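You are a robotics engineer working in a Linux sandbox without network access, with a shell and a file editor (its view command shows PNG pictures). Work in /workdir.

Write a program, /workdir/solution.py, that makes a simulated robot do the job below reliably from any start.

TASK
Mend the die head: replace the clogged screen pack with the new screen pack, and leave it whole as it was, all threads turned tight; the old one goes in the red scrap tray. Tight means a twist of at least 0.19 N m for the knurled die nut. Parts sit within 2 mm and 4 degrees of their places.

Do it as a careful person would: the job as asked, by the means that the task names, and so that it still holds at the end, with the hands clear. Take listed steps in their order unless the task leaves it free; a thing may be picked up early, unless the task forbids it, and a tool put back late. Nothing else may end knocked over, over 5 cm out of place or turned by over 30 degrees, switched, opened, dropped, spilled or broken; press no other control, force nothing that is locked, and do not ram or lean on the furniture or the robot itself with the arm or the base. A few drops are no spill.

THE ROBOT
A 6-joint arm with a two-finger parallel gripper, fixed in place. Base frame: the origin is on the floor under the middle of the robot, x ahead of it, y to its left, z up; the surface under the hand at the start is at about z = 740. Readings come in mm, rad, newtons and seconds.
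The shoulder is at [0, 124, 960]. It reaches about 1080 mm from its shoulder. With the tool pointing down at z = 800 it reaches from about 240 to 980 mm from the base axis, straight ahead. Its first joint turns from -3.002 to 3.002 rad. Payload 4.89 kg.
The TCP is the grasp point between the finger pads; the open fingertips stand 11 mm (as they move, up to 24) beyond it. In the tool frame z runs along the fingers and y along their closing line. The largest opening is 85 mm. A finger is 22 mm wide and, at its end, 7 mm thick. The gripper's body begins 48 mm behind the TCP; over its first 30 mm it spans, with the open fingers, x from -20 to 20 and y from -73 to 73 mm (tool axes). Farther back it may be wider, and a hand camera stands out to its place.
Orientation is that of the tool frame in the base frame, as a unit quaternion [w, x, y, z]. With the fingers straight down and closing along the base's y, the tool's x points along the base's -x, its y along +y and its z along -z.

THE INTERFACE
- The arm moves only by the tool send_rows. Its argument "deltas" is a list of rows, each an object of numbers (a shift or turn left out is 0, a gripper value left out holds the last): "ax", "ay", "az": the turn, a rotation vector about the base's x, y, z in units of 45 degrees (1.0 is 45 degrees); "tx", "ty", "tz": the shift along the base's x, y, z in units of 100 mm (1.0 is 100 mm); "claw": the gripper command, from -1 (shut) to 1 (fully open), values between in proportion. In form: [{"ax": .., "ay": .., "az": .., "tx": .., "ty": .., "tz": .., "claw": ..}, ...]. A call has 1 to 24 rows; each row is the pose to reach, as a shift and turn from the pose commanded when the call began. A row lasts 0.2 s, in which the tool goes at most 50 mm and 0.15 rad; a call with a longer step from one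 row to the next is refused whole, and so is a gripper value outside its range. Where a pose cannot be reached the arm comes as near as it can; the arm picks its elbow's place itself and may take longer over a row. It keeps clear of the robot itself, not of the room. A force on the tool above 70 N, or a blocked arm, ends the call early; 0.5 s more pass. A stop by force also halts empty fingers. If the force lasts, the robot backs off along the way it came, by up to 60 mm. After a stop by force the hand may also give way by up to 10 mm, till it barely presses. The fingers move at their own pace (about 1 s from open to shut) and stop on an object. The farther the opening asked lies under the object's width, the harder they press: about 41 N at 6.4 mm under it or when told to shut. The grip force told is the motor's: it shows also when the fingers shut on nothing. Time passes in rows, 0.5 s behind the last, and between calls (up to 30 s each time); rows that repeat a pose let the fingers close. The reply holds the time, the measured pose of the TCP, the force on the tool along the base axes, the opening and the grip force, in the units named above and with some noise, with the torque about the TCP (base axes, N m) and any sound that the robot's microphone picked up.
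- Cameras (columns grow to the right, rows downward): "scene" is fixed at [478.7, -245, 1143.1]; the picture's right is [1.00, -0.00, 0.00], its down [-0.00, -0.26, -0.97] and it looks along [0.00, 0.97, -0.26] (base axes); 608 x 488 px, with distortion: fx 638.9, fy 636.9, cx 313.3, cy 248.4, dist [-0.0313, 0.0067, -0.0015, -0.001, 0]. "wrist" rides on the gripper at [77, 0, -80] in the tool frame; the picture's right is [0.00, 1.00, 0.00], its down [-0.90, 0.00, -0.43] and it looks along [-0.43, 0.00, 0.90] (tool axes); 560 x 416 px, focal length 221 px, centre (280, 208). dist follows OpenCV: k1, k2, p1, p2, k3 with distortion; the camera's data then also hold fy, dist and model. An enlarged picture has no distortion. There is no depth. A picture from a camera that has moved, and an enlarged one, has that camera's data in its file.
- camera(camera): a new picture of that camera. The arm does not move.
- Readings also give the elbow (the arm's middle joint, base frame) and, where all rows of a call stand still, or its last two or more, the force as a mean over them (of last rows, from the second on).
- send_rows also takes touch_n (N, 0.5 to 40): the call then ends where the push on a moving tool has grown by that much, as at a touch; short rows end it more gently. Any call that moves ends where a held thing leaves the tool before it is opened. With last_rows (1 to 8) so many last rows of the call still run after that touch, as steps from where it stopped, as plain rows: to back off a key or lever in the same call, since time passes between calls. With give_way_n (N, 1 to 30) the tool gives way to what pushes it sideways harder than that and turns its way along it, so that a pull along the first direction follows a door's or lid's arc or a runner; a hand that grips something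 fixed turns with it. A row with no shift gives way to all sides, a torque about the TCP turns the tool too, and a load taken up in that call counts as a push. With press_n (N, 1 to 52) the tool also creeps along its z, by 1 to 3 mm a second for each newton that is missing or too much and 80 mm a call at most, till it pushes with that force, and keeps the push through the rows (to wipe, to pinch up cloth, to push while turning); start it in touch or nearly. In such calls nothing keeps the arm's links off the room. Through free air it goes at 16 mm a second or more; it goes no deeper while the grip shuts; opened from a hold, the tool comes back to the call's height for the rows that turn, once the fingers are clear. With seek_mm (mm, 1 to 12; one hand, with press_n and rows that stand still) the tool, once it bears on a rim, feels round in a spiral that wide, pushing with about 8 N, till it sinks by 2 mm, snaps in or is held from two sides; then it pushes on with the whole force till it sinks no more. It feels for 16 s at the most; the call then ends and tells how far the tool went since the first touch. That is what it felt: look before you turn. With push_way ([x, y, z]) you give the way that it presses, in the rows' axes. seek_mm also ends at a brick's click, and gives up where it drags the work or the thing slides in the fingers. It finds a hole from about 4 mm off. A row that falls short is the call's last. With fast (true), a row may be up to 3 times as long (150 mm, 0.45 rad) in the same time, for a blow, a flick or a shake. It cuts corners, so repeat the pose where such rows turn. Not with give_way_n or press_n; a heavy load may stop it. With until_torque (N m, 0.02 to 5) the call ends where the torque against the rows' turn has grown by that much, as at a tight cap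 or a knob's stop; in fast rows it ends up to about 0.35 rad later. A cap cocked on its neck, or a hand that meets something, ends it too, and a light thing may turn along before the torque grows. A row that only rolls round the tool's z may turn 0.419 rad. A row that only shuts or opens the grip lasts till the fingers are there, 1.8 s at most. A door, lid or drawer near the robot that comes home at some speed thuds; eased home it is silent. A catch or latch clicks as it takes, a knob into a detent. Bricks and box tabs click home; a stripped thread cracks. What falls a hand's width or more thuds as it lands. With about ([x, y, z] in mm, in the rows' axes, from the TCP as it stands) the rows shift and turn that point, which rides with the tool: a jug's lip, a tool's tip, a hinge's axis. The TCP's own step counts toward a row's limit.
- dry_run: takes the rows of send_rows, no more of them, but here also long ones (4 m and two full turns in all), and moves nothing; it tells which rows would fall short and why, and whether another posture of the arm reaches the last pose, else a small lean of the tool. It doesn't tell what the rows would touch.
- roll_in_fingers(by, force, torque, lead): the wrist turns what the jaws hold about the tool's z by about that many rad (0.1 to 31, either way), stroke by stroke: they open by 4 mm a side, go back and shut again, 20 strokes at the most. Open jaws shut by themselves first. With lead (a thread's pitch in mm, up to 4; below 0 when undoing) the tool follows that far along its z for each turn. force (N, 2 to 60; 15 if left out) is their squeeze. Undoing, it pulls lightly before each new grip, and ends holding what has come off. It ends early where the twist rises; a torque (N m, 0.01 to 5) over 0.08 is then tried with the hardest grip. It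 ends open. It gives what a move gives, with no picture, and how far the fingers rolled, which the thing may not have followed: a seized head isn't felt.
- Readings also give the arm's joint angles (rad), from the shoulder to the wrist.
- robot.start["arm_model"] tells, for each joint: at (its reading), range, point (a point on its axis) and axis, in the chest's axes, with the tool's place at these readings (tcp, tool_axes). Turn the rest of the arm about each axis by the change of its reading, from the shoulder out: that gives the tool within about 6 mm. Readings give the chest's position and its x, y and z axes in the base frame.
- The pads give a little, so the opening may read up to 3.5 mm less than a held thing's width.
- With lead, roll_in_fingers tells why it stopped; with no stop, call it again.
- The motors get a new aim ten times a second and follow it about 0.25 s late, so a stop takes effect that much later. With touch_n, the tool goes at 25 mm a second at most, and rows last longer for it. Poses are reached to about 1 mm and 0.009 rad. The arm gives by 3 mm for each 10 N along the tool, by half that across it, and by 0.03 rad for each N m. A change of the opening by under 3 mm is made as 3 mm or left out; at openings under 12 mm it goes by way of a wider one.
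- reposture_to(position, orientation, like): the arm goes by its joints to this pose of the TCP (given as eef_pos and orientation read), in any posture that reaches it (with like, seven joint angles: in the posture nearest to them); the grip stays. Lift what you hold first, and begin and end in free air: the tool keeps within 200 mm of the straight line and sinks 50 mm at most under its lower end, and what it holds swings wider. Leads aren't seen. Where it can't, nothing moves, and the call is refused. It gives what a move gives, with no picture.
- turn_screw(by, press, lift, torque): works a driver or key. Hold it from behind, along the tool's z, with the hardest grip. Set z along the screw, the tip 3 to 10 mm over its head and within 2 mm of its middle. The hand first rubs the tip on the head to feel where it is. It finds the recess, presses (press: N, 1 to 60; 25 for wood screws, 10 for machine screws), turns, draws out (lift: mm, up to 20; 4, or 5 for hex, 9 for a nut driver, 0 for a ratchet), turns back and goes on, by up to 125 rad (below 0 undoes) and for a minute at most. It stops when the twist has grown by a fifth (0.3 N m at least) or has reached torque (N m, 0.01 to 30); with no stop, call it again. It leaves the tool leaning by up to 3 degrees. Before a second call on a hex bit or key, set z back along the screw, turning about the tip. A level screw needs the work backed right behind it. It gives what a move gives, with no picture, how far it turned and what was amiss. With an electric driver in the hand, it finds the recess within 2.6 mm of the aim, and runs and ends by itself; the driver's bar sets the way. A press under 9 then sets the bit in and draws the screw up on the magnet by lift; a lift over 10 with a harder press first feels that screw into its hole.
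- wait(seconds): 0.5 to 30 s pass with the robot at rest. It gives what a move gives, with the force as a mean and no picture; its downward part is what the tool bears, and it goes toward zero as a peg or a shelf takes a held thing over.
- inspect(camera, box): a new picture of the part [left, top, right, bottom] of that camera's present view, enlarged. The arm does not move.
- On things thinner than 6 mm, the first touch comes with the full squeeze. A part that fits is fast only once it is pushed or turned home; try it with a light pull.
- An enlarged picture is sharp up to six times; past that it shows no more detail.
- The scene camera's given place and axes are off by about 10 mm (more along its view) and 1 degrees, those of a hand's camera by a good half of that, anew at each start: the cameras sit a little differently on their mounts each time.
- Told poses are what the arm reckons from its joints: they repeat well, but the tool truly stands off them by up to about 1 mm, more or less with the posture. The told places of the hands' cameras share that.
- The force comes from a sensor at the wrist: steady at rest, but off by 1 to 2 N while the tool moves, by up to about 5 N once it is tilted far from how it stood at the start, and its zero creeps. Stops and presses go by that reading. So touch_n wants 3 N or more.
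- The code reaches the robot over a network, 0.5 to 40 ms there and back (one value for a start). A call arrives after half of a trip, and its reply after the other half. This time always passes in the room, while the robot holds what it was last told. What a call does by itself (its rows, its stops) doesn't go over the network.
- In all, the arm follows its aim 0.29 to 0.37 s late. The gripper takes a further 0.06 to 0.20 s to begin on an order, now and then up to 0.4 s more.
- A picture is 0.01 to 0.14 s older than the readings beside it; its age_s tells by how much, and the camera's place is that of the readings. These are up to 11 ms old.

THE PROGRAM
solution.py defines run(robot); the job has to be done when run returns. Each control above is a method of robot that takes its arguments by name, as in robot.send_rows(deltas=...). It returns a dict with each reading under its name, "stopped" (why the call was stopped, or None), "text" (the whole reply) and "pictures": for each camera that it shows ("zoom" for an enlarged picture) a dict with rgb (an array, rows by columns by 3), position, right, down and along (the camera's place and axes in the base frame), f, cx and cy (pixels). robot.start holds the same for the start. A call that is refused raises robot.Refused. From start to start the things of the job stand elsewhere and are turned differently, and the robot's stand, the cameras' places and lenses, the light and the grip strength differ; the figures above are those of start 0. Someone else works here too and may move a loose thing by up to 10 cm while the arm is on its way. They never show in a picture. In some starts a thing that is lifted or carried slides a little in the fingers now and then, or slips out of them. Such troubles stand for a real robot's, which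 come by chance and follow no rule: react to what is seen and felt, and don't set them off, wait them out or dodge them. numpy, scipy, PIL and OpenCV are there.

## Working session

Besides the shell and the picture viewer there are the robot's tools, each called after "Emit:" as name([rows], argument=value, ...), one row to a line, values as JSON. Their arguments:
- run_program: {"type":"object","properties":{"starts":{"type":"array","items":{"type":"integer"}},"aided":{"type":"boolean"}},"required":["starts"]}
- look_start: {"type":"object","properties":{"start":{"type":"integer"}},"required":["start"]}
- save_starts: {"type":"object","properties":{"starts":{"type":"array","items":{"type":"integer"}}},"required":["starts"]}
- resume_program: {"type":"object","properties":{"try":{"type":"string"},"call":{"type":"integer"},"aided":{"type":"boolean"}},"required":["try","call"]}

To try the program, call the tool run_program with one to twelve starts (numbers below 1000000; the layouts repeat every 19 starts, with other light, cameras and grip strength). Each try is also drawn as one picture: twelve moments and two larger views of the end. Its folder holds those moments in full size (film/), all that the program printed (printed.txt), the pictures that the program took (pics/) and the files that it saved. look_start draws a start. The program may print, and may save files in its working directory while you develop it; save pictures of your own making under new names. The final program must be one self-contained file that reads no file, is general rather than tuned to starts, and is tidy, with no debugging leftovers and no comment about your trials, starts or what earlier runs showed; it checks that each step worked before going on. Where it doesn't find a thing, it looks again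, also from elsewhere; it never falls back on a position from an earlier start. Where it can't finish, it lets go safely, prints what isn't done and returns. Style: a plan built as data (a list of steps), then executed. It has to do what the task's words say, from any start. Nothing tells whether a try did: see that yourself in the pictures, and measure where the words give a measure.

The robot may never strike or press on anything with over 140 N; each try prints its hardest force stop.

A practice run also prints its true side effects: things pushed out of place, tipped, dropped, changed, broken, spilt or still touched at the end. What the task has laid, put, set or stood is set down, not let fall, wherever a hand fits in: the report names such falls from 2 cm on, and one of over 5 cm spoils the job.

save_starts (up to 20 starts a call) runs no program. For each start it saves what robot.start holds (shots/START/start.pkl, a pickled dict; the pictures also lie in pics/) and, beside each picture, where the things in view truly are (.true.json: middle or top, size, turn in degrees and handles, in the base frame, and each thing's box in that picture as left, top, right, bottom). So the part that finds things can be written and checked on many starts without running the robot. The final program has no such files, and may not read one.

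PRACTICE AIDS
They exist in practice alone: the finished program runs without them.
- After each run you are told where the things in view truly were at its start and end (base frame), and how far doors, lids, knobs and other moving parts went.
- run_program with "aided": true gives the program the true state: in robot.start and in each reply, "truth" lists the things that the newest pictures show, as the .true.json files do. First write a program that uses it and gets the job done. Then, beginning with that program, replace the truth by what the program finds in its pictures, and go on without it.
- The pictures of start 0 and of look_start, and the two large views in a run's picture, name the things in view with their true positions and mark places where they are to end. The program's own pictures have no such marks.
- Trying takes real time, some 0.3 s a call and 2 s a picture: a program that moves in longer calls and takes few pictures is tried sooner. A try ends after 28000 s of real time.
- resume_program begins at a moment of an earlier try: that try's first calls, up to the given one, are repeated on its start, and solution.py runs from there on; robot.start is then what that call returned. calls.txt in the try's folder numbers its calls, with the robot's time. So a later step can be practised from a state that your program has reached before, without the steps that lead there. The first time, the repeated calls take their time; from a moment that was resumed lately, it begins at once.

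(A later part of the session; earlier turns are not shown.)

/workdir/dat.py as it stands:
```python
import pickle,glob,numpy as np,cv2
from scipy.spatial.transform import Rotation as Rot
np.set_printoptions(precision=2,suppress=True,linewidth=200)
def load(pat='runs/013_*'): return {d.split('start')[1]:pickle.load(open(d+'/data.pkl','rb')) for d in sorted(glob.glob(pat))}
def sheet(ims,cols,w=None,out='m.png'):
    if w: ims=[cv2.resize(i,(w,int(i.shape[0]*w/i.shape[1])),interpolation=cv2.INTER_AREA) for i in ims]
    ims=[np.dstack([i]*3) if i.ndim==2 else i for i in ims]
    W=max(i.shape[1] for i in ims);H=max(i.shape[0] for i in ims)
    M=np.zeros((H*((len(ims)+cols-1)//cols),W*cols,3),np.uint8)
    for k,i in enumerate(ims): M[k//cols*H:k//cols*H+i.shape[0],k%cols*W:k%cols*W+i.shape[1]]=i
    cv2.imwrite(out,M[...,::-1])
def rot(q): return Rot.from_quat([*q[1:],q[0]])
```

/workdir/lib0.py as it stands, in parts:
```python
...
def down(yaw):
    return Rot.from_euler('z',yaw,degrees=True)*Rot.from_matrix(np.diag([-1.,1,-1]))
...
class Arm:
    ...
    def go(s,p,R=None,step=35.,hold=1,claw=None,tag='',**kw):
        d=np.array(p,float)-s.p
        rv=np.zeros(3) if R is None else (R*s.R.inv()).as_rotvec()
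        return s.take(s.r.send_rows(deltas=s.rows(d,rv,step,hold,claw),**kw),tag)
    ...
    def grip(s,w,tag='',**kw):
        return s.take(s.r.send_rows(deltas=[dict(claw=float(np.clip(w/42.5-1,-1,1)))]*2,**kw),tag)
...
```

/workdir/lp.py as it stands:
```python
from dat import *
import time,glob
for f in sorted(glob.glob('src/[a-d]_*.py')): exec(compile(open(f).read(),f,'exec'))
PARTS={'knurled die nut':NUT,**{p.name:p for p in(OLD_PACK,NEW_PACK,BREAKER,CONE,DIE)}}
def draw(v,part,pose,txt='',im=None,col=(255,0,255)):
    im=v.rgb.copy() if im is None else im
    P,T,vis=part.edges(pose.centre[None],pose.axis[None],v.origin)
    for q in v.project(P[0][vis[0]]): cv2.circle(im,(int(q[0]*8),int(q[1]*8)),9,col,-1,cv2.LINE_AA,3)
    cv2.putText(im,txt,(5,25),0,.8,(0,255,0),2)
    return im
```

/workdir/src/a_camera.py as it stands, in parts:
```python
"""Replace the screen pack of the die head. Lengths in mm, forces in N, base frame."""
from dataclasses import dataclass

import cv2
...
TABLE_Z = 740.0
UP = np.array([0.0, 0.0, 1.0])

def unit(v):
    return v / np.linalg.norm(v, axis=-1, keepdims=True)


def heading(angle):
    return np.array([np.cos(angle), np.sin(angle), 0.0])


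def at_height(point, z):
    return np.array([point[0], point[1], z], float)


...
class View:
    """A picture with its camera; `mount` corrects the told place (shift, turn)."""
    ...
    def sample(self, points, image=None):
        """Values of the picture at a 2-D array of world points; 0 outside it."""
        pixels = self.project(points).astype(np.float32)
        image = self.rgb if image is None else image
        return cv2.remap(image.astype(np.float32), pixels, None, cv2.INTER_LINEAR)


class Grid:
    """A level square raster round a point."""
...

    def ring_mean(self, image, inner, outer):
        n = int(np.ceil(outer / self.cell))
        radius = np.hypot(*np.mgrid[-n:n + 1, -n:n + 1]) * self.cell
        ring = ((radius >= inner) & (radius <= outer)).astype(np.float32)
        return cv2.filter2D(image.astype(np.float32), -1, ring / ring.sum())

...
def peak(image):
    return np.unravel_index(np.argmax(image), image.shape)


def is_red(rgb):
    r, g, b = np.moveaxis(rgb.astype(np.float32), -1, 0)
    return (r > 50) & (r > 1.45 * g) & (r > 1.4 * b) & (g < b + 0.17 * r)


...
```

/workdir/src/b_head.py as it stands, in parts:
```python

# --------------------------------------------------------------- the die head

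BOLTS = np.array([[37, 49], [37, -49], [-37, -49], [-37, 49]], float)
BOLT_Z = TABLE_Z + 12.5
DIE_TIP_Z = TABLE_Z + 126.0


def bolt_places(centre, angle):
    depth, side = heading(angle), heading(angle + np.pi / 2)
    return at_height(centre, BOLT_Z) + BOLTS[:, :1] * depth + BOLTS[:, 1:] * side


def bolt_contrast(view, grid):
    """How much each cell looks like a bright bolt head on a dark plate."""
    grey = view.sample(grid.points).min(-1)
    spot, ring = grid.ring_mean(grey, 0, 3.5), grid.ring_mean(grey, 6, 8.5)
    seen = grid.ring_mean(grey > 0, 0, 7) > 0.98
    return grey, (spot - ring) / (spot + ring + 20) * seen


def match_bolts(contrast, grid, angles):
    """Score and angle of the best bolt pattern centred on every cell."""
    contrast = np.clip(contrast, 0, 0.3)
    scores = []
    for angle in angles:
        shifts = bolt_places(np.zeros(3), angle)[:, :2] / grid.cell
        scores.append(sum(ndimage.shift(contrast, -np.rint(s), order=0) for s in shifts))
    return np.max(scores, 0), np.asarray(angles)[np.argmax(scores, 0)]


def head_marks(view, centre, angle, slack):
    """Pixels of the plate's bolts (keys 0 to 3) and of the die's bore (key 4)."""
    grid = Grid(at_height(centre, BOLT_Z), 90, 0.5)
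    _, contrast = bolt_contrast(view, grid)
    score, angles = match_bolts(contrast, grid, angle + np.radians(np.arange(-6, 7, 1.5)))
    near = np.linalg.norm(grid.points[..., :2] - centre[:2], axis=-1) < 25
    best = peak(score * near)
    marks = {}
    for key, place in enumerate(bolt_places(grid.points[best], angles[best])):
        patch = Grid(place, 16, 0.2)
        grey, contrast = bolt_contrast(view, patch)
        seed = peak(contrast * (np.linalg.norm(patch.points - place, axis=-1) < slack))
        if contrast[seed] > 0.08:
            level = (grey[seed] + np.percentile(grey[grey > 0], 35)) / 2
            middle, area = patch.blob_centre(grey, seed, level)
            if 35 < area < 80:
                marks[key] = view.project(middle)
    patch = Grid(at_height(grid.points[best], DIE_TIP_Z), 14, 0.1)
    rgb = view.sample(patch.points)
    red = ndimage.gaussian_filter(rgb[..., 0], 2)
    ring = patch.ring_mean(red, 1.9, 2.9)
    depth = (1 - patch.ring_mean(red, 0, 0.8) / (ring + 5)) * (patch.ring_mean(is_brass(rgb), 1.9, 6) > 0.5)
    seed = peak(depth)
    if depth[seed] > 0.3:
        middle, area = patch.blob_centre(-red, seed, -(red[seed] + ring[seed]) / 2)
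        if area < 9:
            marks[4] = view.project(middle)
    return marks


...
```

View /workdir/m.png

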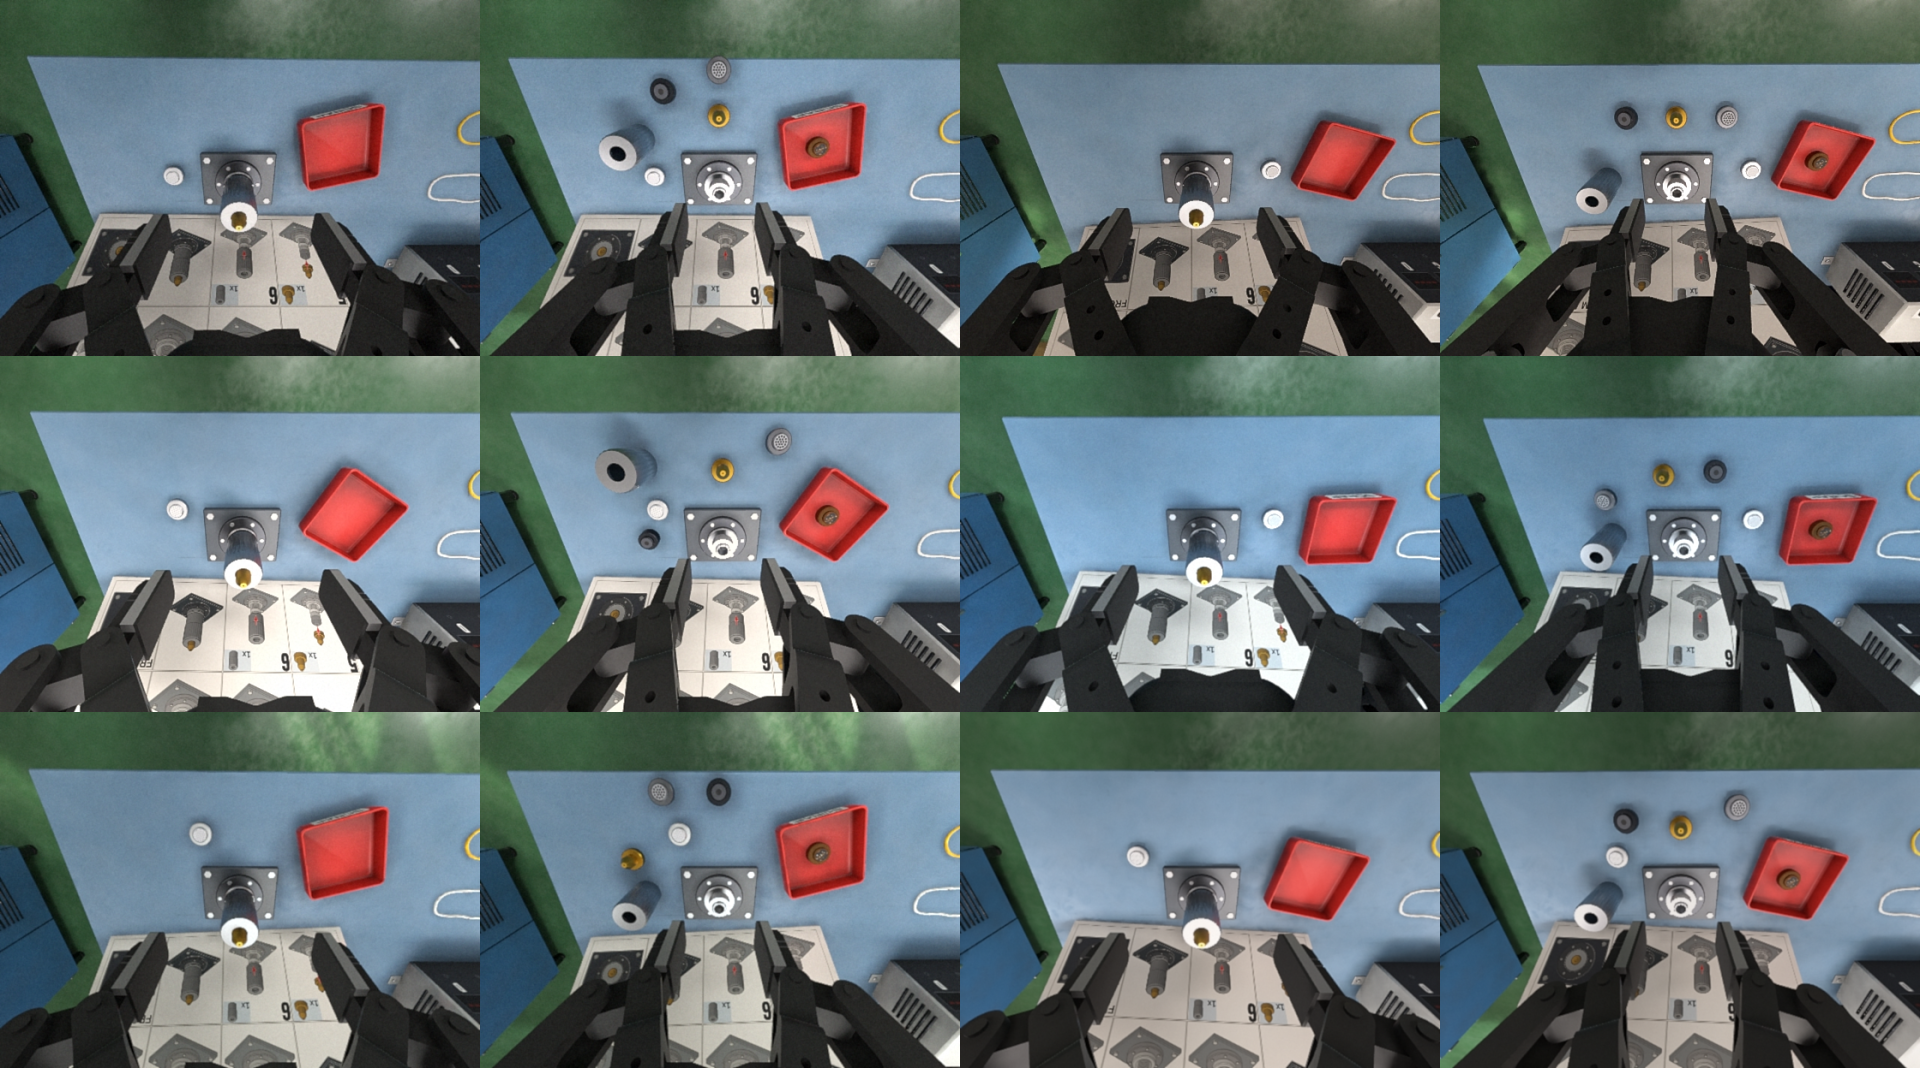

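```bash
cd /workdir && grep -h -E "INHAND|MOVED|LOST" runs/013_*/log.txt | cut -c1-190 | head -70; python3 -c "
import pickle,numpy as np
s=pickle.load(open('shots/0/start.pkl','rb'))
print(s.keys()); 
import pprint; pprint.pprint(s['arm_model'],width=200,compact=True); print(s['text'][:600]); print({k:v for k,v in s['pictures']['scene'].items() if k!='rgb'})
from dat import *
D=load()
for k in list(D)[:4]:
    print(k,[ (e['pic']['position']-e['p']-rot(e['q']).apply([77,0,-80])).round(1).tolist() for e in D[k][:9]])
print({k:v for k,v in D['1012'][1]['pic'].items() if k!='rgb'})
"
```

```text
MOVED 220.6 knurled die nut [656. 533. 777.] [614. 556. 777.] 0
MOVED 289.7 knurled die nut [614. 556. 777.] [619. 554. 777.] 0
MOVED 229.2 knurled die nut [694. 437. 777.] [765. 383. 777.] 0
MOVED 23.9 empty spool [ 823. 1012.  963.] [894. 942. 791.] 90
INHAND 129.3 knurled die nut [705.3 510.8 940. ] [ 0.1   0.42 27.  ] was [-0.04 -0.54 24.2 ] tilt 1 w 45.1 25.1
INHAND 250.0 new screen pack [517.7 652.  900.1] [-0.33 -0.16 15.1 ] was [-0.35 -0.01 17.1 ] tilt 1 w 31.5 24.5
MOVED 266.8 breaker plate [659. 465. 749.] [608. 406. 749.] 0
INHAND 275.5 breaker plate [658.8 465.  900.4] [ 78.29  -6.16 151.05] was [78.2  -5.79 25.65] tilt 0 w 23.5 0.1
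LOST breaker plate (array([608., 406., 749.]), {'name': 'breaker plate', 'centre': [608.0, 406.0, 749.0], 'size': [32.0, 32.0, 19.0], 'yaw': -42.0, 'tilt': 0, 'foot_top_z': [740.0, 759.0]})
LOST breaker plate (array([608., 406., 749.]), {'name': 'breaker plate', 'centre': [608.0, 406.0, 749.0], 'size': [32.0, 32.0, 19.0], 'yaw': -42.0, 'tilt': 0, 'foot_top_z': [740.0, 759.0]})
INHAND 282.1 flow cone [662.6 463.3 866.2] [  2.66  -0.03 116.19] was [ 0.44  0.12 16.4 ] tilt 0 w 22.4 0.0
LOST flow cone (array([661., 462., 750.]), {'name': 'flow cone', 'centre': [661.0, 462.0, 750.0], 'size': [32.0, 32.0, 21.0], 'yaw': -25.0, 'tilt': 0, 'foot_top_z': [740.0, 761.0]})
LOST flow cone (array([661., 462., 750.]), {'name': 'flow cone', 'centre': [661.0, 462.0, 750.0], 'size': [32.0, 32.0, 21.0], 'yaw': -25.0, 'tilt': 0, 'foot_top_z': [740.0, 761.0]})
MOVED 288.7 flow cone [428. 645. 750.] [417. 647. 750.] 0
INHAND 301.8 flow cone [428.1 644.7 899. ] [  6.83  11.86 148.98] was [ 6.79 10.98 24.33] tilt 0 w 24.4 0.0
LOST flow cone (array([415., 648., 750.]), {'name': 'flow cone', 'centre': [415.0, 648.0, 750.0], 'size': [32.0, 32.0, 21.0], 'yaw': -48.0, 'tilt': 0, 'foot_top_z': [740.0, 761.0]})
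LOST flow cone (array([415., 648., 750.]), {'name': 'flow cone', 'centre': [415.0, 648.0, 750.0], 'size': [32.0, 32.0, 21.0], 'yaw': -48.0, 'tilt': 0, 'foot_top_z': [740.0, 761.0]})
MOVED 25.2 empty spool [788. 977. 963.] [858. 907. 791.] 90
MOVED 25.7 empty spool [ 753. 1083.  963.] [ 823. 1013.  791.] 90
MOVED 24.5 empty spool [ 859. 1048.  963.] [929. 977. 791.] 90
INHAND 155.3 brass die [580.6 557.4 899.8] [-50.56 -30.31 141.92] was [ 0.3 -1.9  8.4] tilt 128 w 24.4 1.0
LOST brass die (array([638., 572., 758.]), {'name': 'brass die', 'centre': [638.0, 572.0, 758.0], 'size': [32.0, 32.0, 36.0], 'yaw': -73.0, 'tilt': 128, 'foot_top_z': [734.0, 781.0]})
MOVED 157.8 brass die [638. 572. 758.] [597. 596. 752.] 111
LOST brass die (array([597., 596., 752.]), {'name': 'brass die', 'centre': [597.0, 596.0, 752.0], 'size': [32.0, 32.0, 36.0], 'yaw': -19.0, 'tilt': 111, 'foot_top_z': [728.0, 776.0]})
MOVED 227.8 die scrap [550. 715. 744.] [547. 717. 744.] None
MOVED 227.8 red scrap tray [550. 715. 755.] [547. 717. 755.] 0
dict_keys(['stopped', 'text', 't', 'eef_pos', 'orientation', 'contact_force', 'moment', 'width', 'gripper_force', 'joint angles', 'elbow', 'chest position', 'chest axes', 'pictures', 'arm_model'])
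{'at': [0.45082, 0.20193, 0.0, 1.44269, 1.64759, 1.56853, 0.45239],
 'axis': [[0.0, 0.0, 1.0], [-0.4357, 0.9001, 0.0], [0.0, 0.0, 0.0], [-0.4357, 0.9001, 0.0], [0.4357, -0.9001, 0.0], [-0.9001, -0.4357, -0.0031], [0.0018, 0.0034, -1.0]],
 'point': [[60.0, 0.0, 0.0], [-0.1, 124.2, 0.0], [-0.1, 124.2, 0.0], [133.7, 43.4, 416.4], [485.5, 213.8, 387.5], [430.2, 328.1, 387.5], [520.4, 372.0, 287.8]],
 'range': [[-2.96706, 2.96706], [-1.65806, 1.95477], [0.0, 0.0], [0.03491, 2.86234], [-1.15192, 4.76475], [-2.96706, 2.96706], [-3.05433, 3.05433]],
 'slides': [False, False, False, False, False, False, False],
 'tcp': [520.6, 372.5, 145.8],
 'tool_axes': [[-1.0, 0.0016, -0.0018], [0.0016, 1.0, 0.0034], [0.0018, 0.0034, -1.0]]}
t: 0.0
eef_pos: [520.7, 372.5, 1105.8]
orientation: [0.001, 0.001, 1.0, 0.002]
contact_force: [-0.3, 0.0, 0.2]
moment: [0.0, -0.05, 0.01]
width: 85.3
gripper_force: 0.1
joint angles: [0.45, 0.202, 0.0, 1.443, 1.648, 1.569, 0.452]
elbow: [134.0, 43.0, 1376.0]
chest position: [0.1, -0.0, 960.2]
chest axes: [[1.0, 0.0, 0.0], [0.0, 1.0, 0.0], [0.0, 0.0, 1.0]]
{'position': array([ 478.7, -245. , 1143.1]), 'right': array([ 1.    , -0.0035,  0.    ]), 'down': array([-9.000e-04, -2.559e-01, -9.667e-01]), 'along': array([ 0.0034,  0.9667, -0.2559]), 'f': 638.9, 'cx': 313.3, 'cy': 248.4, 'fy': 636.9, 'dist': array([-0.0313,  0.0067, -0.0015, -0.001 ,  0.    ]), 'model': 'radial', 'age_s': 0.038}
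1009 [[-0.6, 0.0, -0.3], [-0.3, 0.2, -0.4], [-0.3, 0.0, -0.4], [-0.7, 0.4, -0.4], [-0.5, 0.2, -0.3], [-0.6, 0.3, -0.3], [-0.6, 0.2, -0.5], [-0.8, 0.2, -0.5], [-0.4, 0.4, -0.7]]
1010 [[0.3, 0.2, -0.3], [0.7, -0.2, -0.4], [0.6, 0.1, -0.5], [0.7, -0.1, -0.5], [0.6, 0.1, -0.5], [0.5, -0.2, -0.3], [0.6, 0.0, -0.3], [0.4, 0.3, -0.3], [0.6, 0.0, -0.3]]
1011 [[-0.6, -0.6, -0.2], [-0.3, -0.5, -0.5], [-0.3, -0.2, -0.2], [-0.9, -0.4, -0.6], [-0.6, -0.2, -0.1], [-0.2, 0.0, -0.4], [-0.6, -0.2, -0.3], [-0.7, -0.4, -0.6], [-0.3, -0.2, -0.3]]
1012 [[-0.5, 0.6, -0.2], [-0.6, 0.8, -0.4], [-0.3, 0.9, -0.3], [-0.2, 0.5, -0.6], [-0.4, 0.6, -0.1], [-0.3, 0.7, -0.3], [-0.4, 0.7, -0.4], [-0.1, 0.4, -0.4], [-0.0, 0.5, -0.3]]
{'position': array([ 583.2,  560. , 1049.8]), 'right': array([-0.71,  0.7 , -0.01]), 'down': array([0.63, 0.64, 0.43]), 'along': array([ 0.31,  0.3 , -0.9 ]), 'f': 864.1, 'cx': 278.0, 'cy': 431.2, 'age_s': 0.019}
```

```bash
cd /workdir && cat > exp2.py <<'E'
def run(robot):
    import sys; sys.stdout=open('log.txt','w',buffering=1)
    a=Arm(robot); out=[]
    a.grip(46)
    for yaw in (0,90):
        a.go([480,250,900],down(yaw),hold=2)
        out.append((a.p,a.last['orientation'],robot.inspect(camera='scene',box=[130,40,500,420])['pictures']['zoom']))
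    pickle.dump(out,open('data.pkl','wb'))
    print(robot.dry_run(deltas=[dict(tx=1.0)]))
    print(robot.dry_run(deltas=[dict(tx=1.0),dict(tx=8.0)]))
    print(robot.dry_run(deltas=[dict(az=-3.0),dict(az=-6.0),dict(az=-7.5)]))
    for t in robot.start['truth']: print(t)
    print(robot.camera(camera='wrist')['truth'])
E
cat lib0.py exp2.py > solution.py
```

```text
(no output)
```

Emit:
run_program(starts=[0], aided=true)

```text
start 0: the program ran to its end; ended at 8 s after 9 calls; force stops 0; side effects: none; picture: runs/014_start0/film.png
truly, at the start (base frame, mm): new screen pack middle [472.0, 507.0, 748.0], turned 119.0 degrees; brass die middle [584.0, 561.0, 848.0], turned -45.0 degrees; knurled die nut middle [584.0, 561.0, 811.0], turned -45.0 degrees; die scrap top [408.0, 652.0, 744.0], turned -30.0 degrees
truly, at the end (base frame, mm): new screen pack middle [472.0, 507.0, 748.0], turned 119.0 degrees; brass die middle [584.0, 561.0, 848.0], turned -45.0 degrees; knurled die nut middle [584.0, 561.0, 811.0], turned -45.0 degrees; die scrap top [408.0, 652.0, 744.0], turned -30.0 degrees; red scrap tray middle [408.0, 652.0, 755.0], turned -30.0 degrees
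```

```bash
cd /workdir && cut -c1-900 runs/014_start0/log.txt; python3 -c "
from lp import *
o=pickle.load(open('runs/014_start0/data.pkl','rb'));ims=[]
for k,(p,q,pic) in enumerate(o):
    v=View(pic)
    # rectify on the plane y=p.y
    xs,zs=np.meshgrid(np.arange(-130,130,.33),np.arange(240,-40,-.33))
    P=np.dstack([p[0]+xs,0*xs+p[1],p[2]+zs])
    im=np.clip(255*(v.sample(P)/255)**.6,0,255).astype(np.uint8)
    for x in range(-120,130,20): cv2.line(im,(int((x+130)/.33),0),(int((x+130)/.33),2000),(0,255,0) if x else (255,0,0),1)
    for z in range(-20,240,20): cv2.line(im,(0,int((240-z)/.33)),(2000,int((240-z)/.33)),(0,255,0) if z else (255,0,0),1)
    ims.append(im)
sheet(ims,2)
"
```

```text
{'stopped': None, 'text': 'every row is in reach', 'every row is in reach': '', 'truth': [{'name': 'new screen pack', 'centre': [472.0, 507.0, 748.0], 'size': [32.0, 32.0, 17.0], 'yaw': 119.0, 'tilt': 0, 'foot_top_z': [740.0, 757.0]}, {'name': 'brass die', 'centre': [584.0, 561.0, 848.0], 'size': [32.0, 32.0, 36.0], 'yaw': -45.0, 'tilt': 0, 'foot_top_z': [830.0, 866.0]}, {'name': 'knurled die nut', 'centre': [584.0, 561.0, 811.0], 'size': [47.0, 47.0, 74.0], 'yaw': -45.0, 'tilt': 0, 'foot_top_z': [774.0, 848.0]}, {'name': 'die scrap', 'top': [408.0, 652.0, 744.0], 'size': [104.0, 104.0], 'yaw': -30.0}, {'name': 'red scrap tray', 'centre': [408.0, 652.0, 755.0], 'size': [110.0, 110.0, 30.0], 'yaw': -30.0, 'tilt': 0, 'foot_top_z': [740.0, 770.0]}], 'pictures': {}}
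{'stopped': None, 'text': 'would fall short: row 2 (row 2: joint 3 at its end (1 is at the shoulder); short by 348.0 mm and 0.0 rad; no clear posture reaches the last pose from here)', 'would fall short': 'row 2 (row 2: joint 3 at its end (1 is at the shoulder); short by 348.0 mm and 0.0 rad; no clear posture reaches the last pose from here)', 'truth': [{'name': 'new screen pack', 'centre': [472.0, 507.0, 748.0], 'size': [32.0, 32.0, 17.0], 'yaw': 119.0, 'tilt': 0, 'foot_top_z': [740.0, 757.0]}, {'name': 'brass die', 'centre': [584.0, 561.0, 848.0], 'size': [32.0, 32.0, 36.0], 'yaw': -45.0, 'tilt': 0, 'foot_top_z': [830.0, 866.0]}, {'name': 'knurled die nut', 'centre': [584.0, 561.0, 811.0], 'size': [47.0, 47.0, 74.0], 'yaw': -45.0, 'tilt': 0, 'foot_top_z': [774.0, 848.0]}, {'name': 'die scrap', 'top': [408.0, 652.0, 744.0], 'size': [104.0, 104.0], 'yaw': -30.0}, {'name': 'red scrap tray
{'stopped': None, 'text': 'would fall short: row 2, 3 (row 2: joint 6 at its end (1 is at the shoulder); short by 2.0 mm and 0.332 rad; another posture of the arm reaches the last pose)', 'would fall short': 'row 2, 3 (row 2: joint 6 at its end (1 is at the shoulder); short by 2.0 mm and 0.332 rad; another posture of the arm reaches the last pose)', 'truth': [{'name': 'new screen pack', 'centre': [472.0, 507.0, 748.0], 'size': [32.0, 32.0, 17.0], 'yaw': 119.0, 'tilt': 0, 'foot_top_z': [740.0, 757.0]}, {'name': 'brass die', 'centre': [584.0, 561.0, 848.0], 'size': [32.0, 32.0, 36.0], 'yaw': -45.0, 'tilt': 0, 'foot_top_z': [830.0, 866.0]}, {'name': 'knurled die nut', 'centre': [584.0, 561.0, 811.0], 'size': [47.0, 47.0, 74.0], 'yaw': -45.0, 'tilt': 0, 'foot_top_z': [774.0, 848.0]}, {'name': 'die scrap', 'top': [408.0, 652.0, 744.0], 'size': [104.0, 104.0], 'yaw': -30.0}, {'name': 'red scra
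{'name': 'new screen pack', 'centre': [472.0, 507.0, 748.0], 'size': [32.0, 32.0, 17.0], 'yaw': 119.0, 'tilt': 0, 'foot_top_z': [740.0, 757.0]}
{'name': 'brass die', 'centre': [584.0, 561.0, 848.0], 'size': [32.0, 32.0, 36.0], 'yaw': -45.0, 'tilt': 0, 'foot_top_z': [830.0, 866.0]}
{'name': 'knurled die nut', 'centre': [584.0, 561.0, 811.0], 'size': [47.0, 47.0, 74.0], 'yaw': -45.0, 'tilt': 0, 'foot_top_z': [774.0, 848.0]}
{'name': 'die scrap', 'top': [408.0, 652.0, 744.0], 'size': [104.0, 104.0], 'yaw': -30.0}
[{'name': 'new screen pack', 'centre': [472.0, 507.0, 748.0], 'size': [32.0, 32.0, 17.0], 'yaw': 119.0, 'tilt': 0, 'foot_top_z': [740.0, 757.0]}, {'name': 'brass die', 'centre': [584.0, 561.0, 848.0], 'size': [32.0, 32.0, 36.0], 'yaw': -45.0, 'tilt': 0, 'foot_top_z': [830.0, 866.0]}, {'name': 'knurled die nut', 'centre': [584.0, 561.0, 811.0], 'size': [47.0, 47.0, 74.0], 'yaw': -45.0, 'tilt': 0, 'foot_top_z': [774.0, 848.0]}, {'name': 'die scrap', 'top': [408.0, 652.0, 744.0], 'size': [104.0, 104.0], 'yaw': -30.0}, {'name': 'red scrap tray', 'centre': [408.0, 652.0, 755.0], 'size': [110.0, 110.0, 30.0], 'yaw': -30.0, 'tilt': 0, 'foot_top_z': [740.0, 770.0]}]
```

View /workdir/m.png

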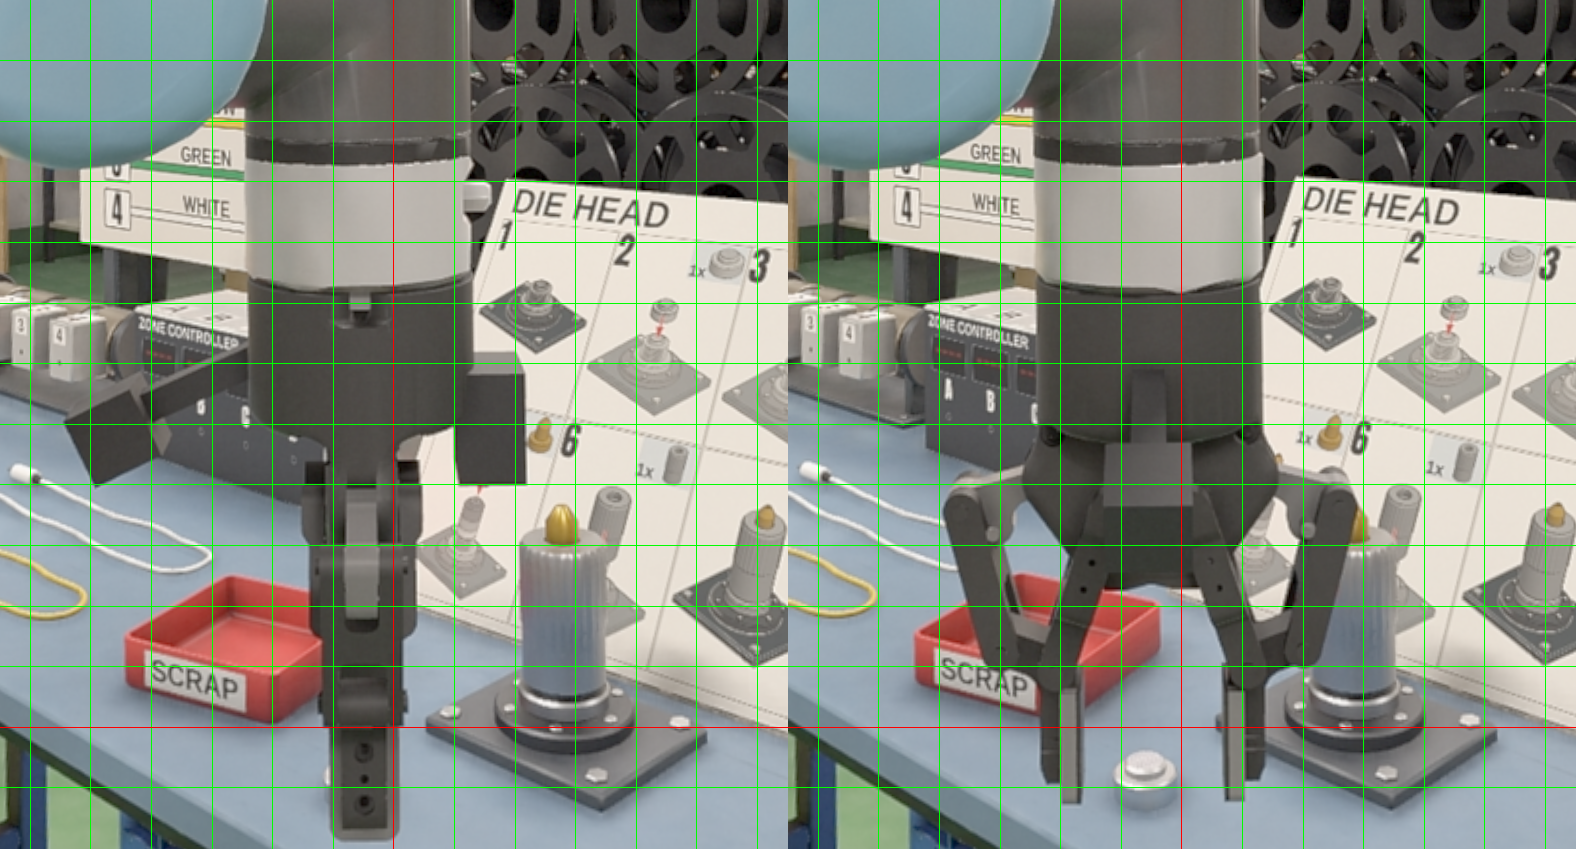

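```bash
cd /workdir && cat > t3.py <<'E'
from lp import *
D=load();M=pickle.load(open('cal.pkl','rb'));ims=[]
import collections
S=collections.defaultdict(list)
for k,d in D.items():
    m,c,a=M[k]
    e=[e for e in d if e['tag']=='over2'][0];v=View(e['pic'],m)
    t=np.array(e['truth']['die scrap']['top']);g=Grid(at_height(t,740),110,2);r=np.linalg.norm(g.points-g.points[55,55],axis=-1)
    col=np.median(v.sample(g.points)[(r>85)&(r<110)],0)
    L=np.log(cv2.GaussianBlur(v.rgb.astype(np.float32),(0,0),1)+8)-np.log(col+8)
    im=np.dstack([128+L.mean(-1)*150,128+(L[...,2]-L[...,0])*300,128+(L[...,1]-(L[...,0]+L[...,2])/2)*600]).clip(0,255).astype(np.uint8)
    if len(ims)<9: ims+=[im[:300,:,i] for i in range(3)]
    print(k,col,e['truth'].get('die head leaflet',{}).get('centre'),e['truth'].get('die head leaflet',{}).get('size'),c)
    for e in d:
        if e['tag']=='over3' or e['tag'].startswith('pre'):
          v=View(e['pic'],m)
          for n,p in PARTS.items():
            if e['tag'] not in('over3','pre '+n) or n not in e['truth']: continue
            t=e['truth'][n]
            if t['tilt']>5 or t['foot_top_z'][0]>750: continue
            g=Grid(at_height(t['centre'],t['foot_top_z'][0]+(p.body+2 if p is not NUT else 45)),12,1);r=np.linalg.norm(g.points-g.points[12,12],axis=-1)
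            l=np.log(v.sample(g.points)[r<12]+8)-np.log(col+8)
            l=l.mean(0)
            S[n].append([l.mean(),l[2]-l[0],l[1]-(l[0]+l[2])/2])
for n,s in S.items(): s=np.array(s);print(n,len(s),s.min(0),s.mean(0),s.max(0))
sheet(ims,3)
E
python3 t3.py
```

```text
1009 [119.5  142.56 164.3 ] [769.0, 757.0, 873.0] [420.0, 193.0, 265.0] [619.87 667.52 740.  ]
1010 [120.86 138.38 154.05] [794.0, 761.0, 873.0] [420.0, 193.0, 265.0] [655.39 631.5  740.  ]
1011 [143.67 168.49 192.65] [843.0, 708.0, 873.0] [420.0, 193.0, 265.0] [689.38 597.   740.  ]
1012 [125.31 163.12 196.3 ] [766.0, 705.0, 873.0] [420.0, 193.0, 265.0] [619.32 596.51 740.  ]
1013 [122.07 148.91 171.33] [758.0, 704.0, 873.0] [420.0, 193.0, 265.0] [619.41 597.38 740.  ]
1014 [132.1  152.   172.93] [821.0, 697.0, 873.0] [420.0, 193.0, 265.0] [689.82 596.75 740.  ]
1015 [117.72 138.59 158.55] [712.0, 773.0, 873.0] [420.0, 193.0, 265.0] [549.17 667.96 740.  ]
1016 [122.41 158.02 191.98] [742.0, 653.0, 873.0] [420.0, 193.0, 265.0] [584.15 562.13 740.  ]
1017 [116.83 145.52 171.28] [701.0, 781.0, 873.0] [420.0, 193.0, 265.0] [550.22 668.02 740.  ]
1018 [106.41 130.69 155.71] [786.0, 739.0, 873.0] [420.0, 193.0, 265.0] [653.94 631.8  740.  ]
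1019 [133.   157.33 177.19] [832.0, 711.0, 873.0] [420.0, 193.0, 265.0] [691.64 596.78 740.  ]
1020 [131.57 158.53 186.84] [823.0, 669.0, 873.0] [420.0, 193.0, 265.0] [655.12 560.62 740.  ]
knurled die nut 22 [-0.65 -0.26 -0.03] [-0.36 -0.2  -0.02] [-0.06 -0.13 -0.01]
clogged screen pack 11 [-0.74 -0.9  -0.08] [-0.61 -0.86 -0.04] [-0.52 -0.8  -0.02]
new screen pack 22 [ 0.18 -0.39 -0.04] [ 0.31 -0.31 -0.02] [ 0.47 -0.27 -0.01]
breaker plate 23 [-0.31 -0.29 -0.04] [-0.17 -0.27 -0.03] [ 0.03 -0.25 -0.02]
flow cone 24 [-0.84 -0.24 -0.05] [-0.7  -0.21 -0.04] [-0.57 -0.19 -0.03]
brass die 22 [-0.81 -1.57  0.22] [-0.63 -1.24  0.28] [-0.45 -1.14  0.35]
```

View /workdir/m.png

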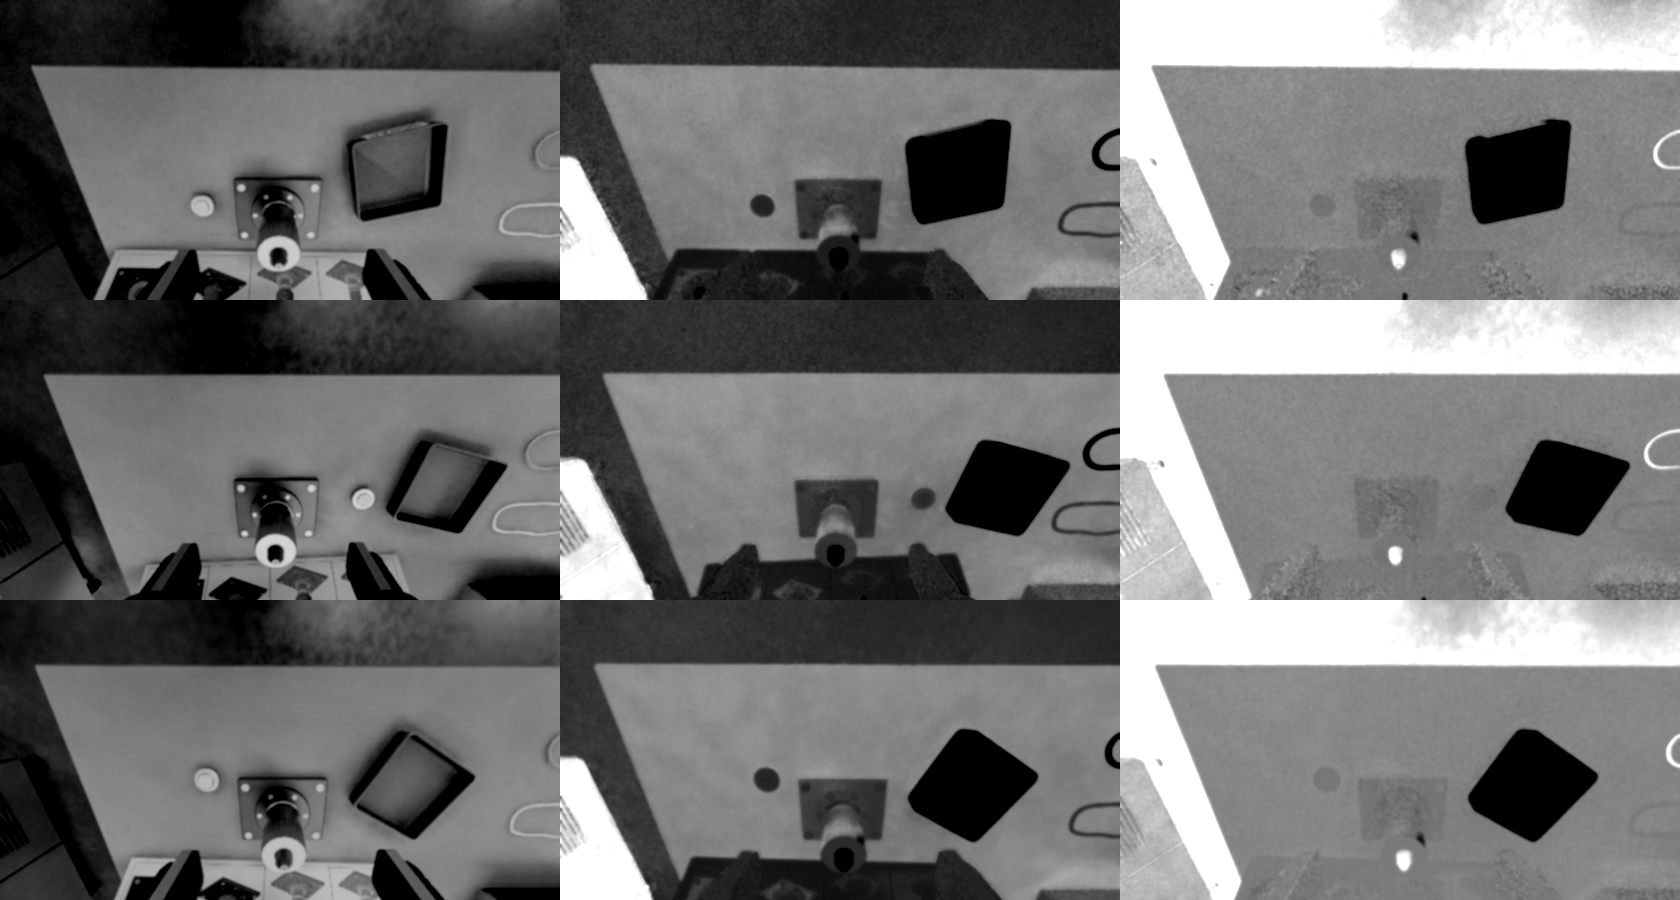

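```bash
cd /workdir && python3 - <<'E'
import pickle
for i in range(0,19,3):
    s=pickle.load(open(f'shots/{i}/start.pkl','rb'));w=s['pictures']['wrist'];print({k:v for k,v in w.items() if k in('f','cx','cy','dist','fy')},w['rgb'].shape,w['right'],s['eef_pos'],s['orientation'])
E
python3 - <<'E'
import re
p='/workdir/src/a_camera.py';s=open(p).read()
s=s.replace('''from dataclasses import dataclass
''','''from collections import Counter
from dataclasses import dataclass
from typing import Callable
''')
s=s.replace('''def unit(v):''','''class Mishap(Exception):
    """Something did not go as the step meant it to."""


def unit(v):''')
s=s.replace('''def at_height(''','''def level_axes(angle):
    """Columns: the heading, its left and up."""
    return np.column_stack([heading(angle), heading(angle + np.pi / 2), UP])


def at_height(''')
s=s.replace('''    def ring_mean(''','''    def distance_from(self, point):
        return np.linalg.norm(self.points[..., :2] - point[:2], axis=-1)

    def room(self, mask):
        """Distance from each cell to the nearest one outside the mask."""
        return ndimage.distance_transform_edt(np.pad(mask, 1))[1:-1, 1:-1] * self.cell

    def ring_mean(''')
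s=s.replace('''def is_red(''','''def hull(mask):
    """The convex hull of a mask, as a mask."""
    corners = cv2.convexHull(cv2.findNonZero(mask.astype(np.uint8)))
    return cv2.fillConvexPoly(np.zeros(mask.shape, np.uint8), corners, 1) > 0


def tint(rgb, table_colour):
    """Brightness, blueness and greenness, compared with the table top."""
    r, g, b = np.moveaxis(np.log((rgb + 8.0) / (table_colour + 8.0)), -1, 0)
    return np.stack([(r + g + b) / 3, b - r, g - (r + b) / 2], -1)


def is_table(rgb, table_colour):
    return np.all(np.abs(tint(rgb, table_colour)) < [0.7, 0.12, 0.08], -1)


def is_red(''')
open(p,'w').write(s)
p='/workdir/src/b_head.py';s=open(p).read()
s=s.replace('''    near = np.linalg.norm(grid.points[..., :2] - centre[:2], axis=-1) < 25
    best = peak(score * near)''','''    best = peak(score * (grid.distance_from(centre) < 25))''')
s=s.replace("(np.linalg.norm(patch.points - place, axis=-1) < slack)","(patch.distance_from(place) < slack)")
s=s.replace('''    depth, side = heading(angle), heading(angle + np.pi / 2)
    return at_height(centre, BOLT_Z) + BOLTS[:, :1] * depth + BOLTS[:, 1:] * side''','''    return at_height(centre, BOLT_Z) + BOLTS @ level_axes(angle)[:, :2].T''')
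s=s.replace('''def head_marks(''','''def find_head(view, near, table_colour):
    """Rough axis and angle of the head, by its bolts and the table round it; or None."""
    grid = Grid(at_height(near, BOLT_Z), 380, 1.5)
    _, contrast = bolt_contrast(view, grid)
    table = is_table(view.sample(grid.points), table_colour)
    outward = np.arctan2(near[1], near[0])
    score, angles = match_bolts(ndimage.maximum_filter(contrast, 3), grid, outward + np.radians(np.arange(-90, 90, 3)))
    score *= (grid.ring_mean(table, 76, 100) > 0.4) & (grid.ring_mean(table, 0, 45) < 0.25)
    best = peak(score)
    return (grid.points[best], angles[best]) if score[best] > 0.6 else None


def head_marks(''')
s=s.replace('''# --------------------------------------------------------------- the die head
''','''# ------------------------------------------------------ the tray and the head
''')
s=s.replace('''DIE_TIP_Z = TABLE_Z + 126.0

''','''DIE_TIP_Z = TABLE_Z + 126.0


@dataclass
class Tray:
    centre: np.ndarray
    angle: float

    HALF = 55.0
    FLOOR_Z = TABLE_Z + 4
    RIM_Z = TABLE_Z + 30

    def reach(self, points):
        """Half the side of the square round its middle on which each point lies."""
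        return np.abs((points - self.centre) @ level_axes(self.angle)[:, :2]).max(-1)


def find_tray(view, near, span):
    """The red square of the tray's size that stands on the table; or None."""
    labels, count = ndimage.label(ndimage.binary_opening(is_red(view.rgb), iterations=2))
    red = np.zeros(labels.shape, bool)
    for label in range(1, count + 1):
        red |= hull(labels == label)
    grid = Grid(at_height(near, TABLE_Z), span, 2)
    footprint = np.minimum(view.sample(grid.points, red), view.sample(grid.points + UP * (Tray.RIM_Z - TABLE_Z), red))
    labels, count = ndimage.label(footprint > 0.5)
    best, least = None, 0.3
    for label in range(1, count + 1):
        cells = grid.points[labels == label][:, :2].astype(np.float32)
        middle, sides, degrees = cv2.minAreaRect(cells)
        misfit = np.abs(np.array(sides) / (2 * Tray.HALF) - 1).max()
        if misfit < least:
            best, least = Tray(at_height(middle, Tray.FLOOR_Z), np.radians(degrees)), misfit
    return best


def colour_round(view, tray):
    """The colour of the table top round the tray."""
    grid = Grid(at_height(tray.centre, TABLE_Z), 110, 2)
    return np.median(view.sample(grid.points)[np.abs(grid.distance_from(tray.centre) - 97) < 12], 0)

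''')
open(p,'w').write(s)
E
cat > t4.py <<'E'
from lp import *
import json
for i in range(19):
    s=pickle.load(open(f'shots/{i}/start.pkl','rb'))
    T=[t for t in json.load(open(glob.glob(f'shots/{i}/pics/*scene*.true.json')[0]))['things'] if t['name']=='die scrap'][0]
    t=find_tray(View(s['pictures']['scene']),np.array(s['eef_pos']),600)
    print(i,t and (t.centre-T['top'])[:2].round(),end='; ')
print()
D=load();M=pickle.load(open('cal.pkl','rb'))
for k,d in D.items():
    m,c,a=M[k];e=d[0];v=View(e['pic']);T=e['truth']['die scrap']
    t0=time.time();t=find_tray(v,e['p'],400);col=colour_round(v,t);h=find_head(v,t.centre,col);t0=time.time()-t0
    print(k,(t.centre-T['top'])[:2],round((np.degrees(t.angle)-T['yaw']+45)%90-45),h and ((h[0]-c)[:2],round(np.degrees(h[1]))),round(t0,1),end=' | ')
    for e in d:
        if e['tag'] in('over2','over3','held clogged screen pack'):
            t=find_tray(View(e['pic'],m),e['p'],400);print(t and ((t.centre-T['top'])[:2].round(1),round((np.degrees(t.angle)-T['yaw']+45)%90-45)),end=' ')
    print()
E
python3 t4.py
```

```text
{'f': 220.7, 'cx': 280.0, 'cy': 208.0} (416, 560, 3) [7.0e-04 1.0e+00 2.2e-03] [520.7, 372.5, 1105.8] [0.001, 0.001, 1.0, 0.002]
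{'f': 220.7, 'cx': 280.0, 'cy': 208.0} (416, 560, 3) [ 7.0e-04  1.0e+00 -2.9e-03] [171.7, 515.8, 1092.9] [0.0, 0.0, 1.0, -0.001]
{'f': 220.7, 'cx': 280.0, 'cy': 208.0} (416, 560, 3) [7.e-04 1.e+00 4.e-04] [222.1, 463.4, 1120.8] [0.0, 0.0, 1.0, 0.0]
{'f': 220.7, 'cx': 280.0, 'cy': 208.0} (416, 560, 3) [-0.001   1.      0.0012] [560.1, 3.7, 1131.5] [-0.001, 0.0, 1.0, 0.001]
{'f': 220.7, 'cx': 280.0, 'cy': 208.0} (416, 560, 3) [-0.0047  1.     -0.0021] [399.2, 436.6, 1073.0] [0.001, -0.002, 1.0, 0.0]
{'f': 220.7, 'cx': 280.0, 'cy': 208.0} (416, 560, 3) [ 0.0028  1.     -0.0031] [434.0, 245.4, 1112.0] [0.0, 0.001, 1.0, -0.001]
{'f': 220.7, 'cx': 280.0, 'cy': 208.0} (416, 560, 3) [8.0e-04 1.0e+00 1.8e-03] [375.7, 480.1, 1093.1] [0.0, 0.001, 1.0, 0.001]
0 [-13.  -2.]; 1 [-16.   3.]; 2 [-22.   6.]; Traceback (most recent call last):
  File "/workdir/t4.py", line 5, in <module>
    T=[t for t in json.load(open(glob.glob(f'shots/{i}/pics/*scene*.true.json')[0]))['things'] if t['name']=='die scrap'][0]
      ~~~~~~~~~~~~~~~~~~~~~~~~~~~~~~~~~~~~~~~~~~~~~~~~~~~~~~~~~~~~~~~~~~~~~~~~~~~~~~~~~~~~~~~~~~~~~~~~~~~~~~~~~~~~~~~~~~~^^^
IndexError: list index out of range
```

```bash
cd /workdir && python3 - <<'E'
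s=open('t4.py').read()
s=s.replace("""    T=[t for t in json.load(open(glob.glob(f'shots/{i}/pics/*scene*.true.json')[0]))['things'] if t['name']=='die scrap'][0]
""","""    T=([t for f in glob.glob(f'shots/{i}/pics/*.true.json') for t in json.load(open(f))['things'] if 'scrap' in t['name']]+[dict(top=[0,0,0])])[0];T['top']=T.get('top',T.get('centre'))
""").replace("np.array(s['eef_pos']),600","np.array(s['eef_pos']),800")
open('t4.py','w').write(s)
E
python3 t4.py
```

```text
0 [-13.  -2.]; 1 [-16.   3.]; 2 [-22.   6.]; 3 [486. 786.]; 4 [-5.  9.]; 5 [-14.   4.]; 6 [-9. -5.]; 7 [ 0. 41.]; 8 [13. -8.]; 9 [ -6. -23.]; 10 [ 2. 15.]; 11 [-13.   8.]; 12 [ 8. 13.]; 13 [ 0. 11.]; 14 [-17. -36.]; 15 [ 11. -38.]; 16 [-1. 26.]; 17 [360. 673.]; 18 [-5. 26.]; 
1009 [ 1.21 -4.05] 0 (array([ 0.84, -3.57]), 45) 1.3 | (array([-0. ,  0.8]), 0) None (array([0.1, 0.4]), 0) 
1010 [ 5.37 -9.02] 0 (array([-1.02, -4.01]), 46) 1.1 | (array([-0.2, -1.1]), 0) None (array([-0.2, -0.8]), 0) 
1011 [-6.84 -1.37] 0 (array([-5.22, -2.37]), 46) 1.1 | (array([-0.1,  0.5]), -1) None (array([-0.4,  0.2]), -1) 
1012 [-5.14  2.34] 0 (array([-6.46,  4.82]), 44) 1.1 | (array([ 1.3, -0.4]), 0) None (array([ 0.9, -0.2]), -2) 
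1013 [0.45 0.24] 0 (array([ 2.03, -2.14]), 45) 1.3 | (array([0.4, 0.9]), 0) None (array([0.4, 0.9]), 1) 
1014 [-3.77  1.74] 0 (array([-2.59, -0.51]), 46) 1.2 | (array([-1.2, -1.1]), 0) None (array([-1.7, -0.6]), 1) 
1015 [ 5.11 -4.66] 0 (array([ 6.94, -4.12]), 46) 1.3 | (array([1.1, 0.7]), 0) None (array([1.3, 0.3]), 0) 
1016 [-6.26  2.08] 0 (array([-6.41, -2.55]), 45) 1.0 | (array([-0.1,  0.5]), 0) None (array([0.3, 0.7]), 0) 
1017 [ 2.18 -7.45] -1 (array([-0.54, -8.97]), 45) 1.2 | (array([0.9, 1.2]), 0) None (array([1.2, 0.9]), 0) 
1018 [-3.11 -2.52] 0 (array([ 3.46, -5.82]), 47) 1.0 | (array([0.5, 0.2]), -1) 
1019 [-7.8  5.6] 0 (array([-5.94,  4.82]), 47) 1.1 | (array([ 0.2, -0.7]), 0) None (array([ 0.4, -0.7]), 0) 
1020 [-7.01 -0.92] 0 (array([-14.63,   2.96]), 45) 1.1 | (array([-0.4, -1.3]), 1) None (array([-0.4, -1.5]), 1) 
```

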